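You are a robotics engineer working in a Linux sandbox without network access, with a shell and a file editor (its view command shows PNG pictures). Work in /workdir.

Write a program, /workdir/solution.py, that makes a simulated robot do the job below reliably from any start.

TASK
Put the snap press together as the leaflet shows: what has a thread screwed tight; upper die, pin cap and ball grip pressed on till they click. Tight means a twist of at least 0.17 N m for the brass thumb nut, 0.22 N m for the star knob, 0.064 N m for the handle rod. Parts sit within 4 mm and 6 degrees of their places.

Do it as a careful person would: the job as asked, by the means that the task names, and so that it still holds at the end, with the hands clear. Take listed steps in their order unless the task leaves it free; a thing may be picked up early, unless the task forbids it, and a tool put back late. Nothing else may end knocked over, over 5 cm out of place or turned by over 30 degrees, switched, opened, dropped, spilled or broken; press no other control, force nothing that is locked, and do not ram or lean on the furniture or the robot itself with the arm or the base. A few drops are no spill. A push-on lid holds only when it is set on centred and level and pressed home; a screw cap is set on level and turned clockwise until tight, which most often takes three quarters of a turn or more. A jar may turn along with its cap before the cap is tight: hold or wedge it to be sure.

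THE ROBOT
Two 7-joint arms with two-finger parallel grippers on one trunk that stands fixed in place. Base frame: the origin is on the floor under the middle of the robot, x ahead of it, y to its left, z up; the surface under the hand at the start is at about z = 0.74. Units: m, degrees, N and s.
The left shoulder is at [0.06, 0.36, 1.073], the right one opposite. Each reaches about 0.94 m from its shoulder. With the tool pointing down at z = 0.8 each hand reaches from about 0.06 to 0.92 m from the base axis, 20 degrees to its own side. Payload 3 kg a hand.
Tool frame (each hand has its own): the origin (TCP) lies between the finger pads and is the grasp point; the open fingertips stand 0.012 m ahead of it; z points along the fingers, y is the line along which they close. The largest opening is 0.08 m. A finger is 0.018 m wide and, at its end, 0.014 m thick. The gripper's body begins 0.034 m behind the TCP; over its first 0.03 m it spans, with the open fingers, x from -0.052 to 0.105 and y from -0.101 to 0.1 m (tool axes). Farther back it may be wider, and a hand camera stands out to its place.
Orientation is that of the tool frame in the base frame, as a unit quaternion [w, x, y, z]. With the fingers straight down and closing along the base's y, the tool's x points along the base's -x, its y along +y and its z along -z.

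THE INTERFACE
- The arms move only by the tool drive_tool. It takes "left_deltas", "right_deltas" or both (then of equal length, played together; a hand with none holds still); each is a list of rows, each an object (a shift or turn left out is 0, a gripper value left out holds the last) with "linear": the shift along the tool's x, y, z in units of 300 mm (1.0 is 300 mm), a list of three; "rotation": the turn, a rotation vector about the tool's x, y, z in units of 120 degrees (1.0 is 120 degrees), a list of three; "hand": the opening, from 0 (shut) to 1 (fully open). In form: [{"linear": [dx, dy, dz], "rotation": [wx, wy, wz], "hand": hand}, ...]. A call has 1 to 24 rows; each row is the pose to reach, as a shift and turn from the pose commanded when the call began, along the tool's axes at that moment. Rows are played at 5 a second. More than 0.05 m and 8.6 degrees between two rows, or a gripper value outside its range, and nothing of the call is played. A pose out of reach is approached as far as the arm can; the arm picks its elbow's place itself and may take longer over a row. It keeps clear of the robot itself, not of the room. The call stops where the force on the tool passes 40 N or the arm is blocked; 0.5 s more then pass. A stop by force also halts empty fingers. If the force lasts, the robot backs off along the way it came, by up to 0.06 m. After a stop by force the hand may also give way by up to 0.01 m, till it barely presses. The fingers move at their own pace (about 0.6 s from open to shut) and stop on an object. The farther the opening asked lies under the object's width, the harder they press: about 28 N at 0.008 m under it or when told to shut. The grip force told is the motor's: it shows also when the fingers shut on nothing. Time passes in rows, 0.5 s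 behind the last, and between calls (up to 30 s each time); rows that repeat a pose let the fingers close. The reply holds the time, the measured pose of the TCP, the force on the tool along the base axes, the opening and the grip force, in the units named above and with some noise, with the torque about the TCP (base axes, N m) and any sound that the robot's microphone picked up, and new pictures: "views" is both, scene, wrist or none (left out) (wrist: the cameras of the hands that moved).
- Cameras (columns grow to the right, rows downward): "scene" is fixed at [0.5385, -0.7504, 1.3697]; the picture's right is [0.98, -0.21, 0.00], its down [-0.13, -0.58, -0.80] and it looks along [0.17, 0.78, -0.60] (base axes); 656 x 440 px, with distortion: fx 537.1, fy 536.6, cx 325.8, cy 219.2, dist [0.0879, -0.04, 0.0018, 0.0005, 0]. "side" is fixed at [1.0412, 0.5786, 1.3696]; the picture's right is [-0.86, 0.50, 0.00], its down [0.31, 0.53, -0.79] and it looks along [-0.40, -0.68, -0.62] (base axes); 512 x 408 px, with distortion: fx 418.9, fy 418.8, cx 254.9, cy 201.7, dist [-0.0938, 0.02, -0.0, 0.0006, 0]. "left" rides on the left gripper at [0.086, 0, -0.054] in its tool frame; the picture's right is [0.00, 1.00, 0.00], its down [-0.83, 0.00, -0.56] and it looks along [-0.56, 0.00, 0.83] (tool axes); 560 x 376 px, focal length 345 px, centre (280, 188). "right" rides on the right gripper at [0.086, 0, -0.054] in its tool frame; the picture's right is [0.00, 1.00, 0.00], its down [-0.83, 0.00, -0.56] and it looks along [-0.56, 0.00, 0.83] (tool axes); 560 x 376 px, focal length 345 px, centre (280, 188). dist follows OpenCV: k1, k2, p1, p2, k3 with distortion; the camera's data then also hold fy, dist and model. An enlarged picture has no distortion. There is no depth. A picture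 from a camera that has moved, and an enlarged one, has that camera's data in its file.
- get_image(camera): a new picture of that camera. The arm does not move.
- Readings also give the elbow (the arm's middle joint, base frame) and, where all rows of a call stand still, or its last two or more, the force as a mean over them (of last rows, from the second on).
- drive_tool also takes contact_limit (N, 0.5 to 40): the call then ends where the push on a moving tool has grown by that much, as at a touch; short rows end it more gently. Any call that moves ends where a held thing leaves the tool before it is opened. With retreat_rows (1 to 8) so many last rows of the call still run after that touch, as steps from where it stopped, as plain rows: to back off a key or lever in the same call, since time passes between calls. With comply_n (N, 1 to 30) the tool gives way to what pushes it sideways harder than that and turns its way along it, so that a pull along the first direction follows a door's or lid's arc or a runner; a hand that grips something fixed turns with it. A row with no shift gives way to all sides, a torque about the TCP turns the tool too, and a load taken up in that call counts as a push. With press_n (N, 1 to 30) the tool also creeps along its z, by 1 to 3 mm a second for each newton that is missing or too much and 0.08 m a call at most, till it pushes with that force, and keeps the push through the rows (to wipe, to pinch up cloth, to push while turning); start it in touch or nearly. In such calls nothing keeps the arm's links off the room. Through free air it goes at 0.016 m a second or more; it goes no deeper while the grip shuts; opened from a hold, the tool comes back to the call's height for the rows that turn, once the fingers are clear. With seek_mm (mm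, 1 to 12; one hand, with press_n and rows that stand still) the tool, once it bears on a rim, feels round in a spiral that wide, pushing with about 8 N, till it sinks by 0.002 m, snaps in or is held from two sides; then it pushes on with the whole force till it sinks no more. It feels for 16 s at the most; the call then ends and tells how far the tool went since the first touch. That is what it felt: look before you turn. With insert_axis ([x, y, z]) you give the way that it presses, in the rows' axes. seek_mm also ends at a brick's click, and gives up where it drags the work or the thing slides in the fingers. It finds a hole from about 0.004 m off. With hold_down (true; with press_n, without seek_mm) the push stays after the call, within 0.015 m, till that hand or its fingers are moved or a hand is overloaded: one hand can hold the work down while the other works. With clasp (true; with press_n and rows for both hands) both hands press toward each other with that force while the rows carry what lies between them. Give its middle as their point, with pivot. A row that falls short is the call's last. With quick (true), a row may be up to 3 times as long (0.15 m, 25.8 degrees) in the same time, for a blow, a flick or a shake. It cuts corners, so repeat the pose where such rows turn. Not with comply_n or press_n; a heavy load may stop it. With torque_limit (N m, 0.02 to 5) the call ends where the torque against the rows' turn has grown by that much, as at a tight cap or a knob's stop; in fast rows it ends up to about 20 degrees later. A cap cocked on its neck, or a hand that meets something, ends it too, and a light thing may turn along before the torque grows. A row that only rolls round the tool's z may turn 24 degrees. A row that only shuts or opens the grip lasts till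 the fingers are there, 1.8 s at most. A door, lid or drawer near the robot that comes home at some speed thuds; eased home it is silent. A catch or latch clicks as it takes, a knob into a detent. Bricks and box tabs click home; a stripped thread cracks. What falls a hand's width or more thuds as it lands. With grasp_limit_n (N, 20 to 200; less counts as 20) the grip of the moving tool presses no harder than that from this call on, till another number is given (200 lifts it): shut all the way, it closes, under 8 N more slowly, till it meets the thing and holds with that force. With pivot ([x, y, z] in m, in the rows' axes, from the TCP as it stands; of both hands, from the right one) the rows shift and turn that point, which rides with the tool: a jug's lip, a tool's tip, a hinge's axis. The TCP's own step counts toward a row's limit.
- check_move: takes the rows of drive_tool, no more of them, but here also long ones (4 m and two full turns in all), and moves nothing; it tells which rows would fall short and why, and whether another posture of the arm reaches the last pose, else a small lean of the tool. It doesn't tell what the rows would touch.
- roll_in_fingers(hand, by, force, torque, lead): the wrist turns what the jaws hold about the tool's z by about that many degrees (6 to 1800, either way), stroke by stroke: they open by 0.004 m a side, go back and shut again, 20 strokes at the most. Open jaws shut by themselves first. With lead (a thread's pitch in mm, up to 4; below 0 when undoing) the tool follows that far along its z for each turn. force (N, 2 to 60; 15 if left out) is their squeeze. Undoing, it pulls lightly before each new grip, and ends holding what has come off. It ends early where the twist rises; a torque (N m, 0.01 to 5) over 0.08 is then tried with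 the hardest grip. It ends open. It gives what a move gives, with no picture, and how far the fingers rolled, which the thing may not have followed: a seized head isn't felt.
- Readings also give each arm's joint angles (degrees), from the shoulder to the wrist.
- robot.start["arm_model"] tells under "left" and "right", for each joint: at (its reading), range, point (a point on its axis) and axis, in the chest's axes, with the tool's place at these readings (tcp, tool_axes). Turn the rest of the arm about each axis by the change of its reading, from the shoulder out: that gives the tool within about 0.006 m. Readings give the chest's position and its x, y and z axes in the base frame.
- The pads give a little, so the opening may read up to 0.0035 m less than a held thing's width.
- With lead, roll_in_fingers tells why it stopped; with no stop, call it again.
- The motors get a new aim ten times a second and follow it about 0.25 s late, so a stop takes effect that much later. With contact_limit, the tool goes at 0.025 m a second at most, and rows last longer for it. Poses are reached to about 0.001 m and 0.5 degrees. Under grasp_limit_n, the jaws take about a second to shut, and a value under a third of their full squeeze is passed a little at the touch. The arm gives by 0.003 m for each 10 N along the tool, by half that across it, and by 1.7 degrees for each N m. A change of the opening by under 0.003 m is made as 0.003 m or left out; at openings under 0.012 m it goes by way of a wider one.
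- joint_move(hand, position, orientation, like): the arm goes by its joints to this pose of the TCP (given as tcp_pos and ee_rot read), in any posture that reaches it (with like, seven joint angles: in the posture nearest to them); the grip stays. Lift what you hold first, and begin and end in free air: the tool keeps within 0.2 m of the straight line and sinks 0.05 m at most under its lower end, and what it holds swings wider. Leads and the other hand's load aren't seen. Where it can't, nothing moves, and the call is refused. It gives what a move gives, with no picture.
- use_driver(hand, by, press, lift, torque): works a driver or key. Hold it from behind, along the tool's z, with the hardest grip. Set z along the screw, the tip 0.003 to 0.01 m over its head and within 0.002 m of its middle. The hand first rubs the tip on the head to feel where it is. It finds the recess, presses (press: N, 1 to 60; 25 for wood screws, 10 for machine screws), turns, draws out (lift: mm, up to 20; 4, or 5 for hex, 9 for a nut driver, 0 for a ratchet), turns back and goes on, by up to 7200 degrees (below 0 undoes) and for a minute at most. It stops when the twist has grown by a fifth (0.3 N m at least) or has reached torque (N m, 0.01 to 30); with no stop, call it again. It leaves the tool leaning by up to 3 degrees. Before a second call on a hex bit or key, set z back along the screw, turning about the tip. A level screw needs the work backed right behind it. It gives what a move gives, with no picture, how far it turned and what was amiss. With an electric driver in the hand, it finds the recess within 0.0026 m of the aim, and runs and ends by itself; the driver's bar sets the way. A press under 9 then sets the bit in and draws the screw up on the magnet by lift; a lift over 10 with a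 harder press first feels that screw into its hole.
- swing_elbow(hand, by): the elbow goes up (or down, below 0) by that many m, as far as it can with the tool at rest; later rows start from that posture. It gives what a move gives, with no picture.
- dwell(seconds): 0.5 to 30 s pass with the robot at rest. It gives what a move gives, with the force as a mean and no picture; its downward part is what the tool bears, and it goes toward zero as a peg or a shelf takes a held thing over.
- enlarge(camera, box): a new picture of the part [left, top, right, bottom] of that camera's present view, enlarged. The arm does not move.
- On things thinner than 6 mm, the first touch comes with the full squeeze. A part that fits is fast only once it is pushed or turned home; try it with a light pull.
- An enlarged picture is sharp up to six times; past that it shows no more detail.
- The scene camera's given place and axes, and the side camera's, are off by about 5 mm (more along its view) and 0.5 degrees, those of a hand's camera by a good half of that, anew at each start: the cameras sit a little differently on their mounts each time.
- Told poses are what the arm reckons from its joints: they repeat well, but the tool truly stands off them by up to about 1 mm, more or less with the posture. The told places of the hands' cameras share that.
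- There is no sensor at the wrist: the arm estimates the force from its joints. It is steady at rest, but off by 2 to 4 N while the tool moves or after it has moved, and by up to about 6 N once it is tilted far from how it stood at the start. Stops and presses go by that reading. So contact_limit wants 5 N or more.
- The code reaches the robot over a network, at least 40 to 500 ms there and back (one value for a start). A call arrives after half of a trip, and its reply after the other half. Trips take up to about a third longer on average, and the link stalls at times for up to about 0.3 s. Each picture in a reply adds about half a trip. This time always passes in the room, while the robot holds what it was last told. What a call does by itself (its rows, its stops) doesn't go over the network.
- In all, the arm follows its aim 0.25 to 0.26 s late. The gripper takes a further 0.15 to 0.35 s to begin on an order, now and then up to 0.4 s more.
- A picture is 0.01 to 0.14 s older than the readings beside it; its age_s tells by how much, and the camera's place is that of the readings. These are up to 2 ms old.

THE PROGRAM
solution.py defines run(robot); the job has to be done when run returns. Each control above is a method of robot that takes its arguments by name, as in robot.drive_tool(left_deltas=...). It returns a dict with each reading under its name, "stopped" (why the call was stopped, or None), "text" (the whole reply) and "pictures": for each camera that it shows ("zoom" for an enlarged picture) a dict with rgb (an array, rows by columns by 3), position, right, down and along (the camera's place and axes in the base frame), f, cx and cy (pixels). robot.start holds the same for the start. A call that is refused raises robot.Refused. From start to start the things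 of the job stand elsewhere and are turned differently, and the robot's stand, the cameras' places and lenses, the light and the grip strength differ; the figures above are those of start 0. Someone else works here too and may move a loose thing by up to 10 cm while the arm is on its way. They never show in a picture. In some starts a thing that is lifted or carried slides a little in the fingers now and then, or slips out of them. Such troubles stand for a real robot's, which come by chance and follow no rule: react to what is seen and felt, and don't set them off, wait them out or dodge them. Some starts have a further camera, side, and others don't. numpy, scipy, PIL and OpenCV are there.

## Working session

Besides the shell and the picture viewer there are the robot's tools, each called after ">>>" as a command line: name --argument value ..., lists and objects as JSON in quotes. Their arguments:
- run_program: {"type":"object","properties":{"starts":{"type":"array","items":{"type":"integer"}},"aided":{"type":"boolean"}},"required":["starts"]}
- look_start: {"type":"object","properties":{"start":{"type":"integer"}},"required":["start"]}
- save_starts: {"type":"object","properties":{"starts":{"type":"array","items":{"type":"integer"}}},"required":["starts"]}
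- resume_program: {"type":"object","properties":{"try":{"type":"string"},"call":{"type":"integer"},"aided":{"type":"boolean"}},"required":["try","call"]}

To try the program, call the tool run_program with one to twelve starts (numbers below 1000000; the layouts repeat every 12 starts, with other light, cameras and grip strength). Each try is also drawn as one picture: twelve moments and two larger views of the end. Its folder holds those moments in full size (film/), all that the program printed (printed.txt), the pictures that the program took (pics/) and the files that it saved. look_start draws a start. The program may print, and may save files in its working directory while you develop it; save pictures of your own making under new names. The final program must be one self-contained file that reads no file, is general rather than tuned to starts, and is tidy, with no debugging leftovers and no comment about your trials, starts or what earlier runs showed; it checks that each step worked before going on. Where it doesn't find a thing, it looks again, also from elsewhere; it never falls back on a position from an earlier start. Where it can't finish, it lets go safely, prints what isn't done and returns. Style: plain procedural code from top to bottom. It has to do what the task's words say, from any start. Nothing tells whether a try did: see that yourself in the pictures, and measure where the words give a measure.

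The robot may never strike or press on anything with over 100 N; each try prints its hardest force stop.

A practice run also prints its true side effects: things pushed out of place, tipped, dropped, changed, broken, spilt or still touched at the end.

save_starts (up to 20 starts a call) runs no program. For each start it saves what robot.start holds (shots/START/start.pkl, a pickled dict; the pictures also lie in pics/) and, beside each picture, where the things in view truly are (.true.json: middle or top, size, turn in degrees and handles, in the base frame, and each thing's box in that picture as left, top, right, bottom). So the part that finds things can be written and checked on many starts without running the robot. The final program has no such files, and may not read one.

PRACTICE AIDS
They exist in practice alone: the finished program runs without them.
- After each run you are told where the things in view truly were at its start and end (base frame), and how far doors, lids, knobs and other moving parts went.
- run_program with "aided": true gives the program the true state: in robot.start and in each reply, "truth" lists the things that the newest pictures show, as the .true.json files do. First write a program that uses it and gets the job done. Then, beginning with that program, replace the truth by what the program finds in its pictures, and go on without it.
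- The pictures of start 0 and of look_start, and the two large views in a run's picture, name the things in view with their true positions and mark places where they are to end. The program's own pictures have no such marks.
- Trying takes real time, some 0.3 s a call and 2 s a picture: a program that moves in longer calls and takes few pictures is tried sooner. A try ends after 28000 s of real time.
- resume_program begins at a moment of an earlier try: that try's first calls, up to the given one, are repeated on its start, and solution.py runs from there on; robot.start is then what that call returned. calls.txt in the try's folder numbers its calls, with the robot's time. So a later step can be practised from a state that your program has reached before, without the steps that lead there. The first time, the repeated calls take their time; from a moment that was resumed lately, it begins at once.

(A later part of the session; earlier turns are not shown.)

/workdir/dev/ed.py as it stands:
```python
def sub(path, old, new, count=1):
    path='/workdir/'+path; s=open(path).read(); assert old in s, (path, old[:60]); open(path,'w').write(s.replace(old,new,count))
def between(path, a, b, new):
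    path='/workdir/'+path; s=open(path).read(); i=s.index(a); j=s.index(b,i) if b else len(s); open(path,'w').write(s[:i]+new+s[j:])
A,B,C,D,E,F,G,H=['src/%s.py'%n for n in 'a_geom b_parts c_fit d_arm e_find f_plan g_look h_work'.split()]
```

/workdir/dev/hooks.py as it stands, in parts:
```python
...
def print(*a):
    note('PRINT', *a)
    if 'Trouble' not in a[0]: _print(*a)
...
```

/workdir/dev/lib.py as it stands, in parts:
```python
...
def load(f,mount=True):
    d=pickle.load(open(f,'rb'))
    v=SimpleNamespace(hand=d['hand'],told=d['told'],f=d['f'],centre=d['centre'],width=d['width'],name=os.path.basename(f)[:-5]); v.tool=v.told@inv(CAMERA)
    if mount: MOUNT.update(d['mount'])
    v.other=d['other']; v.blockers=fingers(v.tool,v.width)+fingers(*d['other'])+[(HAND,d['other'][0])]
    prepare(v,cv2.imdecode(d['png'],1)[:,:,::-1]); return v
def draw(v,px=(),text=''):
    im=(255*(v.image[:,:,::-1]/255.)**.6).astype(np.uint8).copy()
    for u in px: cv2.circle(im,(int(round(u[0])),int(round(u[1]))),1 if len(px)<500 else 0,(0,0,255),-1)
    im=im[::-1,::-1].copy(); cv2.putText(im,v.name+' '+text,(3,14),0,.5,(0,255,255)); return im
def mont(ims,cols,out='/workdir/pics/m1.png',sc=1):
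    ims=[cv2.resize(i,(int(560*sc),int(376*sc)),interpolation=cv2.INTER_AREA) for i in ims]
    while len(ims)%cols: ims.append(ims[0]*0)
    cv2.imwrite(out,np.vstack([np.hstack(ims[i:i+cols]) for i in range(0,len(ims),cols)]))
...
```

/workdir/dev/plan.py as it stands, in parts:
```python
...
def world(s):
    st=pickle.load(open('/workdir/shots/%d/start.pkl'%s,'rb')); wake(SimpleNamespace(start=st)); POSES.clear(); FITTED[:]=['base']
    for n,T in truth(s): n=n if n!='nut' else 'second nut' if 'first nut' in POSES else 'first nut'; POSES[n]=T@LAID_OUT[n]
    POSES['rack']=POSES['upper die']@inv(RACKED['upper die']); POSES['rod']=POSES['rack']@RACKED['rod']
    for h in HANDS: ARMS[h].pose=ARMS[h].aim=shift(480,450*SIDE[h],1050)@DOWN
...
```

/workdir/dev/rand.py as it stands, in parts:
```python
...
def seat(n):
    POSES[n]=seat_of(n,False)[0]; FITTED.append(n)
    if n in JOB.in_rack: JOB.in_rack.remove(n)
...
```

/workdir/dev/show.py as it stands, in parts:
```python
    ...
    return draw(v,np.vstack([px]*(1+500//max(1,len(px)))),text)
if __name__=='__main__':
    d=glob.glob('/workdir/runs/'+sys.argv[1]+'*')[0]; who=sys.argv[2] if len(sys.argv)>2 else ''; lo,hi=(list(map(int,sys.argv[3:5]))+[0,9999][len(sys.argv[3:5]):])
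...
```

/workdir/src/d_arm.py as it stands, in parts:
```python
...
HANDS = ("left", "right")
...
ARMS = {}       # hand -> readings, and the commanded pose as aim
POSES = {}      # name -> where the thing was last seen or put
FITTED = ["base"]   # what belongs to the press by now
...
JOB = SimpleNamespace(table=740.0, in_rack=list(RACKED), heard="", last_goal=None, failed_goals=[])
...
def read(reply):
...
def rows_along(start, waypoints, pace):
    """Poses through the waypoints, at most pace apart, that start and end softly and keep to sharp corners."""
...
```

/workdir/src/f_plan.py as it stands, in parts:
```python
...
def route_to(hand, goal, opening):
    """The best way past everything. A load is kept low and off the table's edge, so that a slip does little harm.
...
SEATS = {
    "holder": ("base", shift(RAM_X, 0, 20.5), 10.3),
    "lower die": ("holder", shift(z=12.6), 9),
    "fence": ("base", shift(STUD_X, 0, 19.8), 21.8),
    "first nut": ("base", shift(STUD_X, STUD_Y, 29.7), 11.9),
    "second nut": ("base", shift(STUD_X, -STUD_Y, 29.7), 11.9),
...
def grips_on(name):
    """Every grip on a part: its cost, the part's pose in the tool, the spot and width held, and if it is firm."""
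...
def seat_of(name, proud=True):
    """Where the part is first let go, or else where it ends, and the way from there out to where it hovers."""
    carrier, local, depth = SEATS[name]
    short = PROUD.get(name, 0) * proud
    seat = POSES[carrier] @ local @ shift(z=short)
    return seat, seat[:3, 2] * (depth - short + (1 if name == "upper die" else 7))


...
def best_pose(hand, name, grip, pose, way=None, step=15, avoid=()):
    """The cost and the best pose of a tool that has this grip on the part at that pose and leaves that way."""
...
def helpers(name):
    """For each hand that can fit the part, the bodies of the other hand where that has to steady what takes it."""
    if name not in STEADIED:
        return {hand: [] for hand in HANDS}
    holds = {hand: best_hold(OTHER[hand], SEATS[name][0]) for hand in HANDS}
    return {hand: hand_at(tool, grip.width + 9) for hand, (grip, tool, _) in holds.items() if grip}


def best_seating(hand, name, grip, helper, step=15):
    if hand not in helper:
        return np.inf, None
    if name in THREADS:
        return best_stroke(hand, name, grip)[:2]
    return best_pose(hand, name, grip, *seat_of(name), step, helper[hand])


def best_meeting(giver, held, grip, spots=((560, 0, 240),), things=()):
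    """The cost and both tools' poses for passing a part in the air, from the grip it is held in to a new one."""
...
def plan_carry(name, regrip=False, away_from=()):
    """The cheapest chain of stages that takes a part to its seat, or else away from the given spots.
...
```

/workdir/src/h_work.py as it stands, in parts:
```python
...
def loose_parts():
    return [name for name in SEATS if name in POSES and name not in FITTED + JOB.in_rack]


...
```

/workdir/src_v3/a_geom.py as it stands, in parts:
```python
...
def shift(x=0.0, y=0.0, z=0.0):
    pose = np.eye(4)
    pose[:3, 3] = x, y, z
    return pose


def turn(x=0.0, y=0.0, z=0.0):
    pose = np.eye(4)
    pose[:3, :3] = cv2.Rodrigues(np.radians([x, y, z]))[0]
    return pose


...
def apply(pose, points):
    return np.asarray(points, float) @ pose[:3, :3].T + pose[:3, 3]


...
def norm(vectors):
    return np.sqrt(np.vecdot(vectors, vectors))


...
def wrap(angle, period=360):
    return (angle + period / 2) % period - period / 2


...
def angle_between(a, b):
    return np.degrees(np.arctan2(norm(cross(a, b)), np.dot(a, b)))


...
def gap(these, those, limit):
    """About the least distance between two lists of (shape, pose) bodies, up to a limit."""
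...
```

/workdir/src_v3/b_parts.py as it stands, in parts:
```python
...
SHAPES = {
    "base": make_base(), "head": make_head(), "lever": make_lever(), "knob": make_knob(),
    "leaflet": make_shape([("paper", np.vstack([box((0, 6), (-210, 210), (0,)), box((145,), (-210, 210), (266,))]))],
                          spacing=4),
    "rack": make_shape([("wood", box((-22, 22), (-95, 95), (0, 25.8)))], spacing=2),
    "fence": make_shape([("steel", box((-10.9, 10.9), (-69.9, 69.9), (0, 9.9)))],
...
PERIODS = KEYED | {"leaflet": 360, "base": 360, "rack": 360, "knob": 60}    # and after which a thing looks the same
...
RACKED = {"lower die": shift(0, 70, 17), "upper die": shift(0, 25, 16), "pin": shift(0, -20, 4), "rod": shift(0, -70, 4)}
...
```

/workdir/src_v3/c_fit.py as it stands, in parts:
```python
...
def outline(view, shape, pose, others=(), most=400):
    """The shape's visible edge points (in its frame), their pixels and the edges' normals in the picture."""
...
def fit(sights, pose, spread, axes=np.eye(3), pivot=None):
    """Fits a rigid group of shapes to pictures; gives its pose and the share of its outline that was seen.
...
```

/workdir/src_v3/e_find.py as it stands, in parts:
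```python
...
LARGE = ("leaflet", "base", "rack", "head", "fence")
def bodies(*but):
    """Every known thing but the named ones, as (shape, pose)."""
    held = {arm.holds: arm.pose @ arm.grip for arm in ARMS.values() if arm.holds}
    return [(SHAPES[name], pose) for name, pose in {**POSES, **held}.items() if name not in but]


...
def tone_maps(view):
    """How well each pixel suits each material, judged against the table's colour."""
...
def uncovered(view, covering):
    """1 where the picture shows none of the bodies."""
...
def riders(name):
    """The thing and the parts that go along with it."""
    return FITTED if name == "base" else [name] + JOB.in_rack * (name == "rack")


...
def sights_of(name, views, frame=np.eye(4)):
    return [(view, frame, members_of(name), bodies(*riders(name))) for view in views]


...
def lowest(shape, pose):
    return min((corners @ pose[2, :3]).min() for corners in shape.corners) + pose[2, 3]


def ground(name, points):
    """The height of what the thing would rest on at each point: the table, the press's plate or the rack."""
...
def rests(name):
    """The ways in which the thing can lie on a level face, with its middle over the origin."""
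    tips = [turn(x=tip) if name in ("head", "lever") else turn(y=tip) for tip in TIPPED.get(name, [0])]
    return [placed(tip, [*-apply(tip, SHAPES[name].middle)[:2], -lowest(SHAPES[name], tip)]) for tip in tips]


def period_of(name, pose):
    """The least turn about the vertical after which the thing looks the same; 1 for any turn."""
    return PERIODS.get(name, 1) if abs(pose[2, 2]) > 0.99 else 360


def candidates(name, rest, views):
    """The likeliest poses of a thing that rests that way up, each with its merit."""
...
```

View /workdir/pics/m1.png

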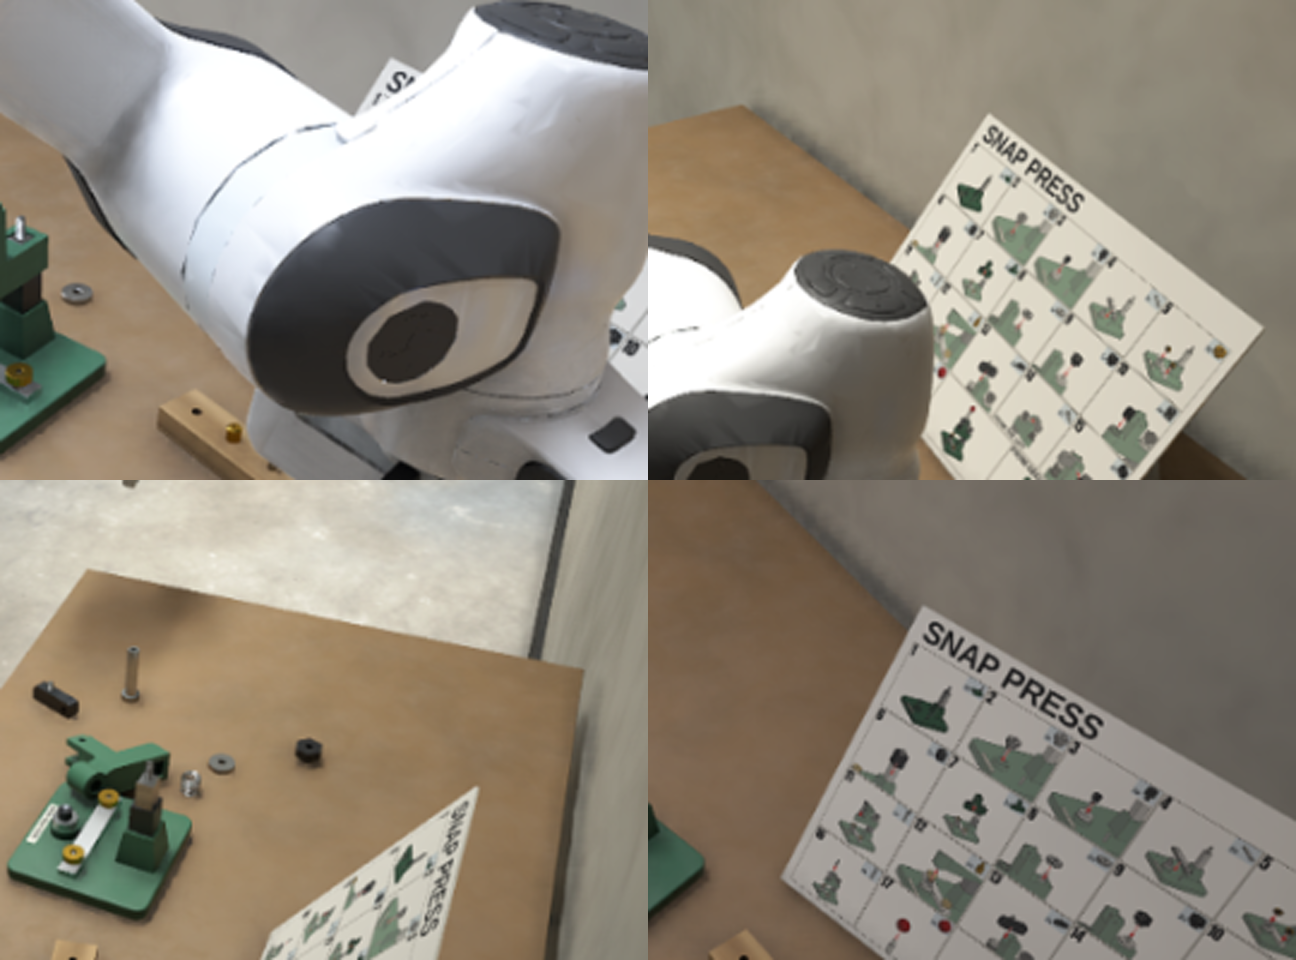

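```bash
cd /workdir; f(){ awk -F'|' -v a=$2 -v b=$3 '$1+0>=a && $1+0<=b' runs/037_start$1/log.txt | grep -E ' pic |claim|examine' | awk '/claim/{if(++c>2) next} !/claim/{c=0} {print}' | sed -E 's/\|[0-9]+//; s/  +/ /g' | cut -c1-170 | tr '\n' ';'; echo; echo; }; f 7 372 405; f 11 347 365; f 14 368 400; f 4 459 490; grep examine runs/037_start14/log.txt | tail -1 | cut -c1-220;  grep examine runs/037_start4/log.txt | tail -1 | cut -c1-220; grep -h INSPECT runs/037*/log.txt | cut -d' ' -f3- | tr '\n' ';'
```

```text
377 pic p055 left;381 pic p056 left;381 examine head ((0.15 -293 [0. 0. 1.]) (0.15 -294 [0. 0. 1.]) (0.15 -295 [0. 0. 1.]) (0.15 -300 [0. 0. 1.]) (0.19 -223 [-0.03 -0. 1. ])) [750.29 5.57 847.23];384 pic p057 left;389 pic p058 left;389 claim head 0.21 [711.22 136.04 757.95] [-0.82 0.58 -0. ];389 claim head 0.18 [737.68 145.86 757.95] [ 0.44 0.9 -0. ];393 pic p059 left;398 pic p060 left;398 claim head 0.20 [712.24 137.14 757.95] [-0.84 0.54 -0. ];398 claim head 0.14 [736.26 141.21 757.95] [ 0.55 0.84 -0. ];

352 pic p049 left;355 pic p050 left;355 claim head 0.13 [755.87 77.7 807.15] [-0. -0. 1.];355 claim head 0.12 [775.27 84.36 807.15] [-0. 0. 1.];358 pic p051 left;362 pic p052 left;362 claim head 0.15 [ 688.77 -102.64 787.35] [0. 0. 1.];362 claim head 0.13 [ 671.56 -135.41 757.95] [-0.36 -0.93 -0. ];365 pic p053 left;

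373 pic p060 left;379 pic p061 left;379 claim spacer 0.29 [740.06 41.22 773.8 ] [ 0.82 0.57 -0. ];382 pic p062 left;387 pic p063 left;387 examine spacer ((0.22 -32 [0.83 0.56 0. ]) (0.22 -41 [ 0.56 -0.83 -0. ]) (0.18 -46 [ 0.09 1. -0. ]) (0.18 -46 [-0.09 -1. 0. ]) (0.19 -43 [-0.09 -1. -0. ])) [721.43 37;387 claim spacer 0.29 [739.85 41.01 773.8 ] [ 0.82 0.58 -0. ];387 claim spacer 0.26 [739.85 40.97 773.8 ] [-0.82 -0.58 0. ];390 pic p064 left;394 pic p065 left;394 claim spacer 0.22 [742.05 39.42 773.8 ] [ 0.78 0.63 -0. ];394 claim spacer 0.21 [737.5 47.6 773.8] [0.72 0.69 0. ];397 pic p066 left;400 pic p067 left;400 claim spacer 0.18 [1063.92 -16.56 754. ] [1. 0.03 0. ];400 claim spacer 0.16 [1047.69 -15.68 757.5 ] [0. 0. 1.];

466 pic p076 left;471 pic p077 left;471 claim ram 0.28 [671.16 265.22 750.49] [0.38 0.92 0.06];475 pic p078 left;480 pic p079 left;480 examine ram ((0.31 4 [-0.32 -0.95 0.06]) (0.24 -39 [-0.61 -0.79 0.06]) (0.23 -46 [0.4 0.91 0.06]) (0.23 -52 [0.4 0.92 0.06]) (0.29 -6 [-0.33 -0.93 0.16])) [683.03 297;480 claim ram 0.20 [669.27 260.87 750.49] [-0.41 -0.91 0.06];480 claim ram 0.19 [514.85 163.27 750.49] [ 0.02 -1. 0.06];483 pic p080 left;487 pic p081 left;487 claim ram 0.23 [667.18 264.82 750.49] [-0.52 -0.85 0.06];487 claim ram 0.21 [513.57 245.55 750.49] [ 0.03 -1. 0.06];

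664|1018 examine spacer ((0.62 41 [-1.    0.07  0.  ]) (0.62 41 [ 1.   -0.08  0.  ]) (0.55 29 [-0. -0.  1.]) (0.41 15 [0.1  0.99 0.  ]) (0.95 86 [-0.   -0.05  1.  ])) [1076.76 -405.87  755.35]
684|1127 examine ram ((0.28 -15 [-0.02 -1.    0.06]) (0.28 -16 [-0.02 -1.    0.06]) (0.27 -19 [-0.02 -1.    0.06]) (0.24 -46 [-0.03 -1.    0.06]) (0.58 122 [-0.03 -1.   -0.  ])) [ 844.91 -274.28  771.  ]
holder 0.78;lower die 0.68;fence 0.80;first nut 0.10;second nut 0.50;spacer 0.86;first nut 0.13;first nut 0.08;holder 0.75;lower die 0.64;fence 0.51;first nut 0.42;second nut 0.53;holder 0.61;lower die 0.65;fence 0.78;first nut 0.00;second nut 0.53;spacer 0.75;head 0.73;spring 0.43;first nut 0.51;holder 0.69;lower die 0.60;fence 0.87;first nut 0.58;second nut 0.52;spacer 0.92;
```

```bash
cd /workdir; cat > /tmp/t4.py <<'E'
exec(open('/workdir/dev/lib.py').read())
L=lambda s,n: draw(load('/workdir/runs/037_start%d/p%03d.view'%(s,n)))
mont([L(7,57),L(7,58),L(11,49),L(11,50),L(14,60),L(14,62),L(4,76),L(4,77),L(4,78)],3,sc=0.9)
E
python3 /tmp/t4.py
```

```text
(no output)
```

View /workdir/pics/m1.png

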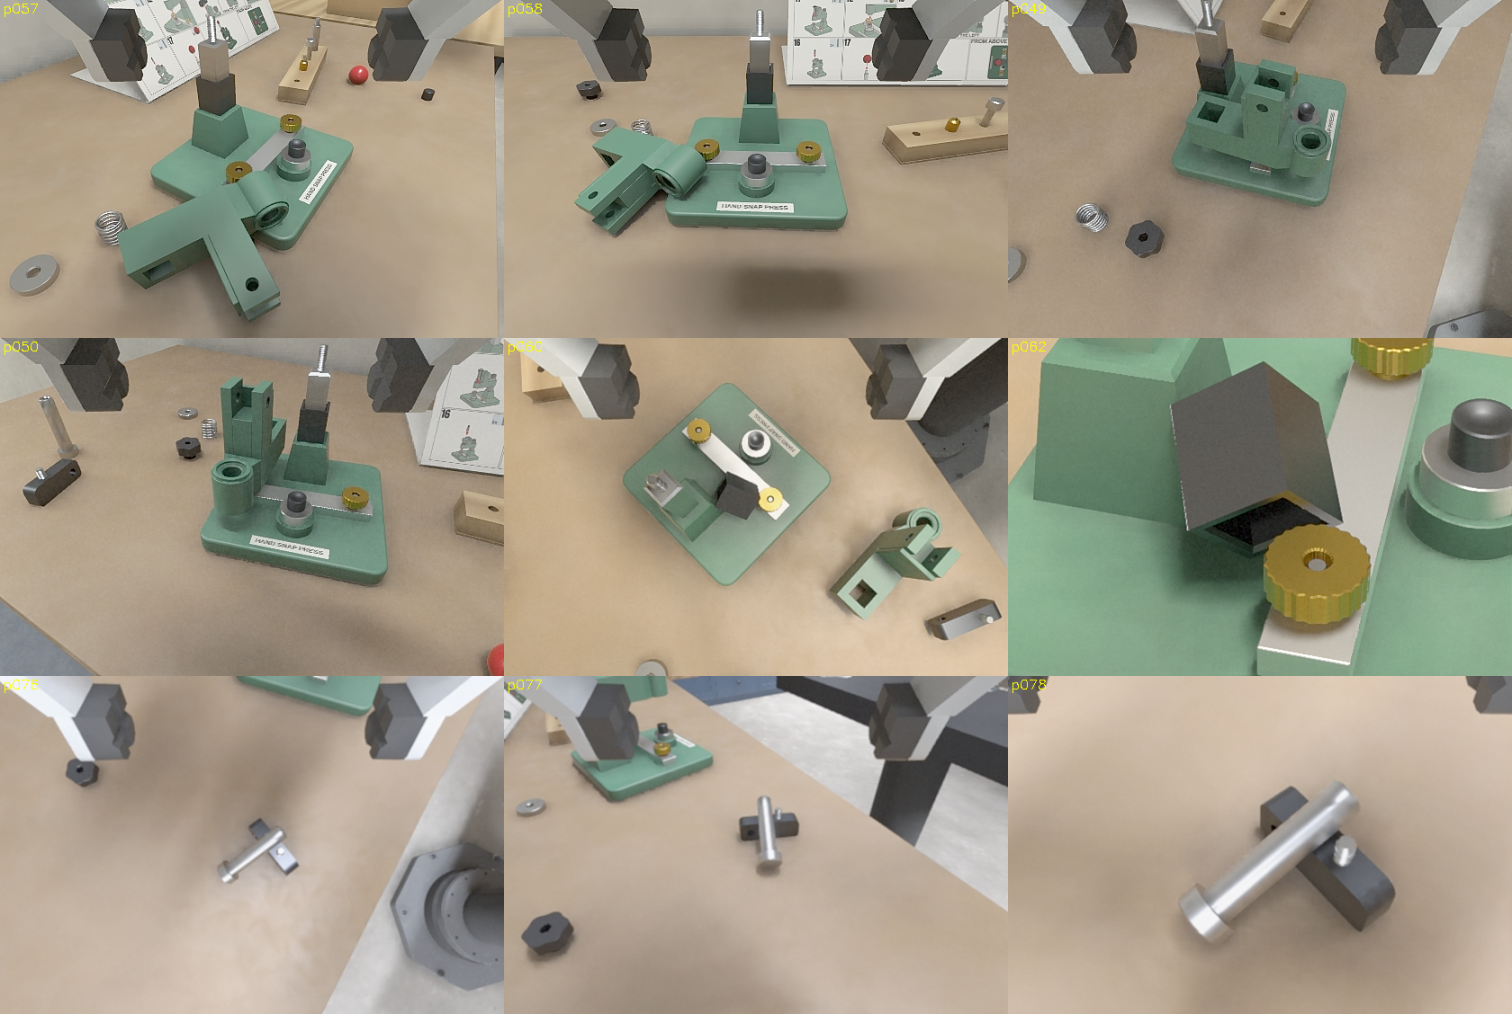

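```bash
cd /workdir; cat > /tmp/t5.py <<'E'
exec(open('/workdir/dev/lib.py').read())
def note(*a): pass
def state(s,n):
    st=pickle.load(open('/workdir/runs/037_start%d/state_%s.pkl'%(s,n),'rb')); POSES.clear(); POSES.update(st['POSES']); FITTED[:]=st['FITTED']; ARMS.update(st['ARMS']); vars(JOB).update(st['JOB']); JOB.failed_goals=[]
def evidence(sights, found):
    return (found[1]-0.15)*sum(len(outline(view, members[0][0], found[0], others, 5000)[0]) for view,_,members,others in sights)
def dropped(name,pose):
    shape,others=SHAPES[name],bodies(name)
    pose=shift(z=JOB.table-lowest(shape,pose))@pose
    while gap([(shape,shift(z=3)@pose)],others,1)<=0: pose=shift(z=4)@pose
    return pose
def tumble(name,sights,guesses):
    shape,draw=SHAPES[name],np.random.default_rng(int(os.environ.get('SEED',0)))
    best=[]
    for width,count in (1,120),(0.45,50),(0.2,20):
        for pose in itertools.islice(itertools.cycle(guesses),count):
            step=draw.normal(size=6)*width*draw.uniform(0.2,1.3)
            middle=apply(pose,shape.middle)
            start=shift(*(middle+step[:3]*shape.radius/4))@turn(*(step[3:]*35))@shift(*-middle)@pose
            found=fit(sights,dropped(name,start) if width==1 else start,np.repeat([3+shape.radius/8,12],3)*width**0.5)
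            best.append((evidence(sights,found),*found))
        best=sorted(best,key=lambda b:-b[0])[:5]; guesses=[b[1] for b in best]
    return best[0]
CASES=[(7,'spacer','head',(57,58),(713,134,767),(747,31)),(11,'spacer','head',(49,50),(725,54,831),(726,54)),(14,'second_nut','spacer',(60,61),(742,40,788),(728,52)),(4,'spring','ram',(76,77),(665,265,766),(687,321))]
if __name__=='__main__':
  out={}
  for s,stn,name,pics,true,last in [CASES[int(k)] for k in sys.argv[1:]]:
    state(s,stn); views=[load('/workdir/runs/037_start%d/p%03d.view'%(s,n)) for n in pics]
    for view in views:
        view.tones = tone_maps(view)
        view.tones["ground"] = np.maximum(view.tones["ground"], view.tones["green"] * (name not in LARGE))
        view.free = uncovered(view, view.blockers + bodies(*riders(name), *["base", "rack"] * (name not in LARGE)))
    claims = sorted([claim for rest in rests(name) for claim in candidates(name, rest, views)],key=lambda c:-c[0])
    t=time.time(); e,pose,seen=tumble(name,sights_of(name,views),[c[2] for c in claims[:4]])
    print(s,name,round(e),round(seen,2),apply(pose,SHAPES[name].middle)-true,pose[:3,2],'t%.0f'%(time.time()-t),flush=True)
    pickle.dump(pose,open('/tmp/pose_%d.pkl'%s,'wb'))
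E
export OMP_NUM_THREADS=1; for SEED in 1 2 0; do export SEED; python3 /tmp/t5.py 0 2 & python3 /tmp/t5.py 1 3; wait; done
```

```text
11 head 1022 0.67 [ 0.02  0.12 -0.28] [0.01 0.   1.  ] t15
7 head 1052 0.74 [-0.92 -0.43 -0.3 ] [-0.83  0.53 -0.16] t15
14 spacer 209 0.68 [-1.23  1.9   0.01] [ 0.59 -0.7   0.39] t11
4 ram 168 0.55 [ 0.68 -0.19  0.16] [ 0.41  0.83 -0.38] t12
11 head 1036 0.67 [ 0.07  0.12 -0.27] [0.01 0.   1.  ] t16
7 head 1040 0.73 [-0.94 -0.4  -0.26] [-0.83  0.53 -0.16] t16
4 ram 169 0.55 [ 0.67 -0.22  0.12] [ 0.4   0.83 -0.38] t12
14 spacer 210 0.68 [-1.27  1.87 -0.12] [ 0.59 -0.71  0.39] t13
11 head 1034 0.67 [ 0.1   0.13 -0.29] [0. 0. 1.] t16
7 head 1039 0.73 [-0.95 -0.42 -0.24] [-0.83  0.53 -0.16] t16
14 spacer 209 0.68 [-1.25  1.89 -0.08] [ 0.59 -0.71  0.39] t11
4 ram 168 0.55 [ 0.71 -0.12  0.09] [ 0.4   0.83 -0.38] t13
```

```bash
cd /workdir; cat > /tmp/t6.py <<'E'
__name__='z'
exec(open('/tmp/t5.py').read())
def show(ch): return '>'.join('%s%d%s'%(h[0],g.lean,'' if g.firm else '*') if h else 'T' for h,g in ch)
for s,stn,name,pics,true,last in CASES:
    state(s,stn); POSES[name]=pickle.load(open('/tmp/pose_%d.pkl'%s,'rb'))
    print(s,name,[(h[0],g.lean,g.spot[2],round(c)) for h in HANDS for g in grips_on(name) for c in [best_pose(h,name,g,POSES[name])[0]] if c<np.inf][:8])
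    t=time.time(); ch=plan_carry(name); print('   ',ch and show(ch),time.time()-t)
E
OMP_NUM_THREADS=1 python3 /tmp/t6.py; python3 -c "import mujoco" ; python3 -c "import pybullet"
```

```text
7 head [('l', -50, 60, 35), ('l', 40, 60, 35), ('l', 0, 60, 0), ('l', 7, 60, 1), ('l', -7, 60, 0), ('l', 14, 60, 1), ('l', -14, 60, 1), ('l', 21, 60, 1)]
    l-14*>T>l-7 1.426516056060791
11 head [('l', 0, 80, 2), ('l', 7, 80, 2), ('l', -7, 80, 2), ('l', 14, 80, 2), ('l', -14, 80, 2), ('l', 21, 80, 27), ('l', -21, 80, 2), ('l', -30, 80, 3)]
    l0 0.05637860298156738
14 spacer []
    None 0.6566436290740967
4 ram [('l', 7, 35, 18), ('l', 14, 35, 21), ('l', -14, 35, 16), ('l', 21, 35, 20), ('l', 30, 35, 15), ('l', 40, 35, 13), ('l', 50, 35, 7), ('l', 58, 35, 12)]
    l-7*>r0 4.857352018356323Traceback (most recent call last):
  File "<string>", line 1, in <module>
    import pybullet
ModuleNotFoundError: No module named 'pybullet'
```

```bash
cd /workdir; for d in runs/02[1-9]* runs/03[0-6]* runs/037_start4; do awk -v d=$(basename $d) '/gripped/{g=$1; w=$3} /PLAN/{n=$3" "$4} /held thing left/{print d,n,"gripped",g,w,"left",$1}' $d/log.txt 2>/dev/null; done | head -20; python3 -c "import mujoco; print(mujoco.__version__)"
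```

```text
027_start110  gripped 14|43 15.80 left 18|48
027_start112  gripped 243|363 24.10 left 244|364
027_start112  gripped 351|500 31.80 left 352|502
030_start120 upper die gripped 461|1019 11.90 left 467|1048
030_start122 upper die gripped 456|1010 24.10 left 465|1037
033_start126 pin 228.91 gripped 741|1306 14.90 left 753|1324
034_start128 knob 190.71 gripped 349|742 32.30 left 352|746
034_start128 pin 291.95 gripped 806|1597 7.00 left 817|1615
034_start129 pin 217.43 gripped 874|1802 6.50 left 888|1826
036_start140 rod 21.53 gripped 811|1487 13.40 left 879|1598
036_start140 rod 189.10 gripped 906|1636 12.90 left 907|1638
037_start4 head 3.16 gripped 291|556 36.00 left 294|561
3.10.0
```

```bash
cd /workdir; cat > dev/phys.py <<'E'
# phys.py from to : drops parts (own shape models) along the planned carries; saves the resting poses
import sys; A2=sys.argv[1:]; M2=__name__=='__main__'; sys.argv=['x']; __name__='y'
exec(open('/workdir/dev/rand.py').read())
import mujoco
def quat(P): return np.roll(Rotation.from_matrix(P[:3,:3]).as_quat(),1)
def sim_model(name,extra=''):
    assets=''; body=''
    for n,P in POSES.items():
        g=''
        for k,c in enumerate(SHAPES[n].corners):
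            assets+='<mesh name="%s%d" vertex="%s"/>'%(n,k,' '.join('%.5f'%v for v in (c/1000).ravel())); g+='<geom type="mesh" mesh="%s%d"/>'%(n,k)
        body+='<body name="%s" pos="%f %f %f" quat="%f %f %f %f">%s%s</body>'%(n,*P[:3,3]/1000,*quat(P),'<freejoint/>'*(n==name),g)
    return mujoco.MjModel.from_xml_string('<mujoco><option timestep="0.001" cone="elliptic"><flag multiccd="enable"/></option><default><geom density="6000" condim="6" friction="0.6 0.003 0.0002" solref="0.006 1"/></default><asset>%s</asset><worldbody><geom type="plane" size="2 2 .1" pos="0 0 .74"/>%s</worldbody></mujoco>'%(assets,body))
def drop(m,P,v,w):
    d=mujoco.MjData(m); d.qpos[:3]=P[:3,3]/1000; d.qpos[3:7]=quat(P); d.qvel[:3]=v/1000; d.qvel[3:6]=w
    mujoco.mj_step(m,d,2500); Q=shift(*d.qpos[:3]*1000); Q[:3,:3]=Rotation.from_quat(np.roll(d.qpos[3:7],-1)).as_matrix(); return Q
if M2:
  for s in range(int(A2[0]),int(A2[1])):
    JOB.in_rack[:]=list(RACKED); world(s); rng=np.random.default_rng(s); out=[]
    while 'ball' not in POSES:
        P=shift(rng.uniform(640,830),rng.uniform(-300,-100),740)
        if gap([(SHAPES['ball'],P)],bodies(),16)>=16: POSES['ball']=P
    for n in SEATS:
        ch=plan_carry(n)
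        if ch:
            h,g=ch[0]; a=ARMS[h]; tool=best_pose(h,n,g,POSES[n])[1]
            up=shift(z=ground(n,POSES[n][:3,3])+15-lowest(SHAPES[n],POSES[n]))@tool
            rest=a.aim; a.aim=a.pose=up; a.holds=n; a.grip=g.pose; a.planned=g; a.width=g.width
            try:
                if len(ch)==1: goal=shift(*seat_of(n)[1])@best_seating(h,n,g,helpers(n))[1]
                elif ch[1][0]: goal=best_meeting(h,g,ch[1][1],list(itertools.product((560,600,640),(-200,-100,0,100,200),(80,120,170,240))),bodies(n))[1][0]
                else: goal=shift(z=15)@best_pose(h,n,g,ch[1][1])[1]
                rows=[up]*3+rows_along(up,route_to(h,goal,0),18)
            except Exception as e: rows=[up]*4
            a.holds=None; a.aim=a.pose=rest; m=sim_model(n)
            if n in JOB.in_rack: JOB.in_rack.remove(n)
            for k in range(4):
                i=rng.integers(1,min(len(rows),16) if k<3 else len(rows)); P=rows[i]@g.pose
                Q=drop(m,P,(P-rows[i-1]@g.pose)[:3,3]*5,rng.normal(size=3)*2)
                out.append((s,n,k==3,{**POSES,n:Q},list(FITTED),list(JOB.in_rack)))
        seat(n)
    pickle.dump(out,open('/workdir/dev/drops_%d.pkl'%s,'wb')); print(s,len(out),flush=True)
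E
export OMP_NUM_THREADS=1; time (timeout 570 python3 dev/phys.py 0 6 & timeout 570 python3 dev/phys.py 6 12; wait)
```

```text
0 68
6 68
1 68
7 68
2 68
8 68
3 68
9 64
4 68
10 68
5 68
11 68
real	7m54.301s
user	14m58.977s
sys	0m0.508s
```

```bash
cd /workdir; cat > dev/cover.py <<'E'
# cover.py from to : can the dropped parts be gripped at all?
import sys; A3=sys.argv[1:]; M3=__name__=='__main__'; __name__='w'
exec(open('/workdir/dev/phys.py').read())
world(0)
def cases(s): return pickle.load(open('/workdir/dev/drops_%d.pkl'%s,'rb'))
def case(c):
    s,n,late,poses,fitted,rack=c; POSES.clear(); POSES.update(poses); FITTED[:]=fitted; JOB.in_rack[:]=rack; return n
def pickable(n): return any(best_pose(h,n,g,POSES[n])[0]<np.inf for g in grips_on(n) for h in HANDS)
def describe(n):
    P=POSES[n]; near=sorted((round(gap([(SHAPES[n],P)],[(SHAPES[o],POSES[o])],99)),o) for o in POSES if o!=n)[0]; m=apply(P,SHAPES[n].middle)
    return '%s %s tilt %.0f near %s%d reach %.0f'%(n,m.round().astype(int),angle_between(P[:3,2],Z),near[1],near[0],min(norm((m-a.shoulder)[:2]) for a in ARMS.values()))
if M3:
  for s in range(int(A3[0]),int(A3[1])):
    for i,c in enumerate(cases(s)):
        n=case(c)
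        if not pickable(n):
            d=describe(n)
            for o in loose_parts():
                if o!=n: POSES.pop(o)
            print(s,i,'late' if c[2] else 'early',d,'LOOSE' if pickable(n) else 'HARD',flush=True)
E
export OMP_NUM_THREADS=1; time (python3 dev/cover.py 0 6 > /tmp/c1.txt & python3 dev/cover.py 6 12 > /tmp/c2.txt; wait); cat /tmp/c1.txt /tmp/c2.txt > /tmp/c.txt; awk '{print $3,$NF}' /tmp/c.txt | sort | uniq -c; grep HARD /tmp/c.txt | sort -k4,5 | sed 's/ HARD//; s/  */ /g'
```

```text
     81 early HARD
      4 early LOOSE
     44 late HARD
      1 late LOOSE
10 59 late cap [ 709 -120 747] tilt 180 near base0 reach 692
4 59 late cap [ 706 -142 748] tilt 90 near base28 reach 682
8 57 early cap [ 748 -131 748] tilt 90 near base15 reach 726
9 53 early cap [ 784 -153 748] tilt 90 near ball8 reach 753
8 59 late cap [1011 -62 748] tilt 90 near ball99 reach 997
3 57 early cap [593 -17 748] tilt 90 near base64 reach 634
6 57 early cap [685 -58 748] tilt 90 near base51 reach 694
1 59 late cap [749 -29 768] tilt 90 near base0 reach 765
6 59 late cap [755 51 768] tilt 90 near base0 reach 760
7 59 late cap [769 8 768] tilt 90 near base0 reach 792
9 55 late cap [796 158 777] tilt 90 near fence0 reach 764
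11 11 late fence [ 623 -118 752] tilt 29 near first nut0 reach 613
1 11 late fence [619 -79 745] tilt 180 near first nut3 reach 626
2 8 early fence [625 -29 745] tilt 180 near base23 reach 655
7 10 early fence [625 -92 745] tilt 180 near first nut14 reach 626
5 9 early fence [626 -71 745] tilt 180 near first nut12 reach 636
0 8 early fence [644 -59 745] tilt 0 near base8 reach 657
2 11 late fence [645 -22 751] tilt 90 near base0 reach 676
10 8 early fence [654 -62 745] tilt 0 near base10 reach 664
7 11 late fence [737 6 780] tilt 68 near base0 reach 764
5 10 early fence [742 -10 771] tilt 90 near base0 reach 767
10 15 late first nut [728 2 773] tilt 142 near base0 reach 758
3 13 early first nut [784 -10 752] tilt 90 near base7 reach 804
3 35 late knob [800 156 773] tilt 55 near base0 reach 768
11 35 late knob [839 88 750] tilt 180 near base8 reach 825
6 51 late lever [610 71 755] tilt 162 near base48 reach 622
0 51 late lever [657 -21 766] tilt 73 near base0 reach 687
0 5 early lower die [ 755 -137 748] tilt 90 near base13 reach 730
10 4 early lower die [ 762 -125 748] tilt 90 near base8 reach 741
10 6 early lower die [ 796 -155 748] tilt 90 near rack28 reach 764
11 6 early lower die [723 -34 768] tilt 90 near base0 reach 739
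2 6 early lower die [766 -80 751] tilt 26 near base0 reach 760
3 4 early lower die [742 -5 748] tilt 90 near base8 reach 769
5 6 early lower die [ 791 -121 748] tilt 90 near rack1 reach 769
6 4 early lower die [781 -16 748] tilt 90 near base10 reach 799
6 5 early lower die [730 46 768] tilt 90 near base0 reach 740
8 5 early lower die [ 792 -117 748] tilt 90 near base3 reach 771
9 4 early lower die [863 -46 748] tilt 90 near rack19 reach 863
1 53 early pin [ 770 -205 746] tilt 85 near rack38 reach 727
1 55 late pin [ 615 -200 746] tilt 85 near ball41 reach 578
10 53 early pin [ 759 -317 746] tilt 85 near rack0 reach 700
10 54 early pin [ 722 -347 746] tilt 85 near ball31 reach 662
11 52 early pin [ 880 -251 746] tilt 85 near rack16 reach 828
11 53 early pin [ 728 -198 746] tilt 85 near ball33 reach 687
3 53 early pin [ 829 -203 772] tilt 85 near rack0 reach 784
3 54 early pin [ 839 -192 772] tilt 85 near rack0 reach 798
5 52 early pin [ 820 -271 746] tilt 85 near rack0 reach 765
5 54 early pin [ 745 -205 746] tilt 85 near ball8 reach 703
6 52 early pin [ 810 -202 772] tilt 85 near rack0 reach 766
7 53 early pin [ 755 -234 746] tilt 85 near rack15 reach 706
7 54 early pin [ 829 -294 772] tilt 85 near rack0 reach 772
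8 53 early pin [ 744 -229 746] tilt 85 near cap38 reach 696
8 54 early pin [ 755 -290 746] tilt 85 near rack17 reach 699
9 49 early pin [ 860 -147 772] tilt 85 near rack0 reach 828
9 50 early pin [ 825 -153 746] tilt 85 near rack0 reach 792
4 55 late pin [619 -14 746] tilt 85 near base11 reach 657
10 55 late pin [698 -15 766] tilt 85 near base0 reach 725
0 55 late pin [701 83 746] tilt 85 near base2 reach 699
9 51 late pin [784 -49 746] tilt 85 near rack38 reach 788
1 42 early ram [651 113 750] tilt 86 near base10 reach 641
0 41 early ram [663 115 750] tilt 86 near base26 reach 651
5 40 early ram [666 225 750] tilt 86 near lever1 reach 621
8 43 late ram [666 6 750] tilt 86 near base6 reach 702
2 43 late ram [767 202 750] tilt 86 near base48 reach 724
0 60 early rod [ 740 -420 747] tilt 90 near rack31 reach 683
0 62 early rod [ 793 -277 747] tilt 90 near rack0 reach 737
0 63 late rod [ 727 -353 747] tilt 90 near rack18 reach 667
1 60 early rod [ 762 -269 747] tilt 90 near rack17 reach 708
1 62 early rod [ 813 -179 747] tilt 90 near rack2 reach 774
1 63 late rod [ 729 -151 747] tilt 90 near base12 reach 701
11 60 early rod [ 753 -279 747] tilt 90 near rack14 reach 698
11 61 early rod [ 762 -124 747] tilt 90 near base13 reach 741
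2 61 early rod [ 713 -124 747] tilt 90 near base14 reach 694
2 62 early rod [ 777 -107 747] tilt 90 near base12 reach 761
2 63 late rod [ 656 -157 747] tilt 90 near base39 reach 630
3 62 early rod [ 760 -200 747] tilt 90 near rack5 reach 718
4 61 early rod [ 679 -138 747] tilt 90 near base8 reach 658
5 61 early rod [ 730 -143 747] tilt 90 near base24 reach 704
5 62 early rod [ 729 -109 747] tilt 90 near base5 reach 715
5 63 late rod [ 741 -159 747] tilt 90 near rack24 reach 710
6 62 early rod [ 870 -187 747] tilt 90 near rack14 reach 829
7 60 early rod [ 725 -202 747] tilt 90 near rack13 reach 683
8 60 early rod [ 748 -259 747] tilt 90 near rack11 reach 695
9 56 early rod [ 818 -315 747] tilt 90 near rack24 reach 759
4 63 late rod [560 -36 747] tilt 90 near base60 reach 596
3 63 late rod [573 -3 747] tilt 90 near base81 reach 625
7 63 late rod [575 -85 747] tilt 90 near base47 reach 584
3 60 early rod [623 -74 747] tilt 90 near base60 reach 632
11 63 late rod [656 -94 747] tilt 90 near base12 reach 653
8 63 late rod [666 -99 747] tilt 90 near base7 reach 660
6 61 early rod [716 -85 747] tilt 90 near rack22 reach 711
6 60 early rod [806 -17 747] tilt 90 near base9 reach 821
10 63 late rod [897 109 747] tilt 90 near base37 reach 874
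0 18 early second nut [754 -19 770] tilt 47 near base0 reach 773
6 19 late second nut [747 -15 752] tilt 90 near base2 reach 769
7 23 late spacer [785 -46 774] tilt 90 near base0 reach 790
1 23 late spacer [850 88 754] tilt 90 near base28 reach 836
4 23 late spacer [857 47 754] tilt 90 near base29 reach 856
7 20 early spacer [857 109 754] tilt 90 near base5 reach 836
4 39 late spring [592 -18 751] tilt 90 near base34 reach 632
5 39 late spring [630 59 751] tilt 90 near base20 reach 645
0 44 early upper die [ 789 -215 746] tilt 90 near rack9 reach 743
1 46 early upper die [ 719 -179 746] tilt 90 near ball15 reach 684
1 47 late upper die [ 762 -162 746] tilt 90 near ball46 reach 730
10 44 early upper die [ 748 -231 746] tilt 90 near ball17 reach 700
10 46 early upper die [ 729 -187 746] tilt 90 near ball58 reach 691
11 46 early upper die [ 760 -173 746] tilt 90 near rack23 reach 724
11 47 late upper die [650 -65 746] tilt 90 near base15 reach 660
2 44 early upper die [ 801 -241 746] tilt 90 near rack9 reach 750
2 45 early upper die [ 738 -135 746] tilt 90 near base36 reach 714
2 47 late upper die [654 -23 746] tilt 90 near base3 reach 683
3 45 early upper die [697 -74 746] tilt 90 near rack66 reach 698
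3 46 early upper die [ 761 -113 746] tilt 90 near rack9 reach 744
4 45 early upper die [ 774 -192 746] tilt 90 near ball12 reach 734
4 47 late upper die [575 -52 746] tilt 90 near base54 reach 601
5 44 early upper die [ 703 -112 746] tilt 90 near base13 reach 690
5 45 early upper die [ 748 -169 746] tilt 90 near rack38 reach 714
5 47 late upper die [643 17 746] tilt 90 near base11 reach 676
6 45 early upper die [ 688 -146 746] tilt 90 near cap21 reach 663
6 46 early upper die [ 689 -164 746] tilt 90 near cap20 reach 659
7 44 early upper die [ 713 -130 746] tilt 90 near base38 reach 692
7 46 early upper die [ 800 -205 772] tilt 90 near rack0 reach 756
8 45 early upper die [ 808 -179 746] tilt 90 near rack15 reach 770
8 46 early upper die [ 674 -111 746] tilt 90 near base13 reach 662
9 40 early upper die [ 806 -131 746] tilt 90 near rack18 reach 781
real	3m7.755s
user	6m4.227s
sys	0m0.363s
```

```bash
cd /workdir; python3 - <<'E'
exec(open('dev/ed.py').read())
sub(E,'''def period_of(name, pose):''','''def levelled(name, pose):
    """Of the poses in which the part looks the same, the one that is most upright and has its y most nearly level."""
    if name in ("fence", "spacer", "collar", "spring") and pose[2, 2] < 0:
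        pose = pose @ shift(z=SHAPES[name].low[2] + SHAPES[name].high[2]) @ turn(y=180)
    spin = np.degrees(np.arctan2(-pose[2, 1], -pose[2, 0]))
    return pose @ turn(z=spin - wrap(spin, PERIODS.get(name, 0.01)))


def period_of(name, pose):''')
sub('dev/cover.py','JOB.in_rack[:]=rack; return n','JOB.in_rack[:]=rack; POSES[n]=levelled(n,POSES[n]); return n')
sub('dev/cover.py','''        n=case(c)
''','''        if (s,i) not in OLD: continue
        n=case(c)
''')
sub('dev/cover.py','if M3:','OLD={tuple(map(int,l.split()[:2])) for l in open("/workdir/dev/hard.txt")}\nif M3:')
E
cp /tmp/c.txt dev/hard.txt
cat > dev/cover.sh <<'E'
export OMP_NUM_THREADS=1; cd /workdir; python3 dev/cover.py 0 6 > /tmp/c1.txt & python3 dev/cover.py 6 12 > /tmp/c2.txt; wait; cat /tmp/c1.txt /tmp/c2.txt > /tmp/c.txt; awk '{print $3,$NF}' /tmp/c.txt | sort | uniq -c; grep HARD /tmp/c.txt | sort -k4,5 | sed 's/ HARD//; s/  */ /g; s/ early / e /; s/ late / L /; s/tilt /t/; s/near //; s/reach /r/' | paste - - 
E
bash dev/cover.sh
```

```text
     23 early HARD
      9 early LOOSE
     25 late HARD
      1 late LOOSE
10 59 L cap [ 709 -120 747] t180 base0 r692	8 59 L cap [1011 -62 748] t90 ball99 r997
1 59 L cap [749 -29 768] t90 base0 r765	6 59 L cap [755 51 768] t90 base0 r760
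7 59 L cap [769 8 768] t90 base0 r792	9 55 L cap [796 158 777] t90 fence0 r764
11 11 L fence [ 623 -118 752] t29 first nut0 r613	0 8 e fence [644 -59 745] t0 base8 r657
2 11 L fence [645 -22 751] t90 base0 r676	10 8 e fence [654 -62 745] t0 base10 r664
7 11 L fence [737 6 780] t68 base0 r764	5 10 e fence [742 -10 771] t90 base0 r767
10 15 L first nut [728 2 773] t142 base0 r758	3 13 e first nut [784 -10 752] t90 base7 r804
3 35 L knob [800 156 773] t55 base0 r768	11 35 L knob [839 88 750] t180 base8 r825
6 51 L lever [610 71 755] t162 base48 r622	0 51 L lever [657 -21 766] t73 base0 r687
10 4 e lower die [ 762 -125 748] t90 base8 r741	11 6 e lower die [723 -34 768] t90 base0 r739
5 6 e lower die [ 791 -121 748] t90 rack1 r769	6 4 e lower die [781 -16 748] t90 base10 r799
6 5 e lower die [730 46 768] t90 base0 r740	8 5 e lower die [ 792 -117 748] t90 base3 r771
9 4 e lower die [863 -46 748] t90 rack19 r863	11 52 e pin [ 880 -251 746] t85 rack16 r828
5 52 e pin [ 820 -271 746] t85 rack0 r765	7 53 e pin [ 755 -234 746] t85 rack15 r706
7 54 e pin [ 829 -294 772] t85 rack0 r772	9 50 e pin [ 825 -153 746] t85 rack0 r792
10 55 L pin [698 -15 766] t85 base0 r725	8 43 L ram [666 6 750] t86 base6 r702
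0 62 e rod [ 793 -277 747] t90 rack0 r737	1 62 e rod [ 813 -179 747] t90 rack2 r774
5 62 e rod [ 729 -109 747] t90 base5 r715	11 63 L rod [656 -94 747] t90 base12 r653
8 63 L rod [666 -99 747] t90 base7 r660	10 63 L rod [897 109 747] t90 base37 r874
0 18 e second nut [754 -19 770] t47 base0 r773	6 19 L second nut [747 -15 752] t90 base2 r769
7 23 L spacer [785 -46 774] t90 base0 r790	1 23 L spacer [850 88 754] t90 base28 r836
4 23 L spacer [857 47 754] t90 base29 r856	2 44 e upper die [ 801 -241 746] t90 rack9 r750
2 47 L upper die [654 -23 746] t90 base3 r683	5 44 e upper die [ 703 -112 746] t90 base13 r690
5 47 L upper die [643 17 746] t90 base11 r676	8 45 e upper die [ 808 -179 746] t90 rack15 r770
```

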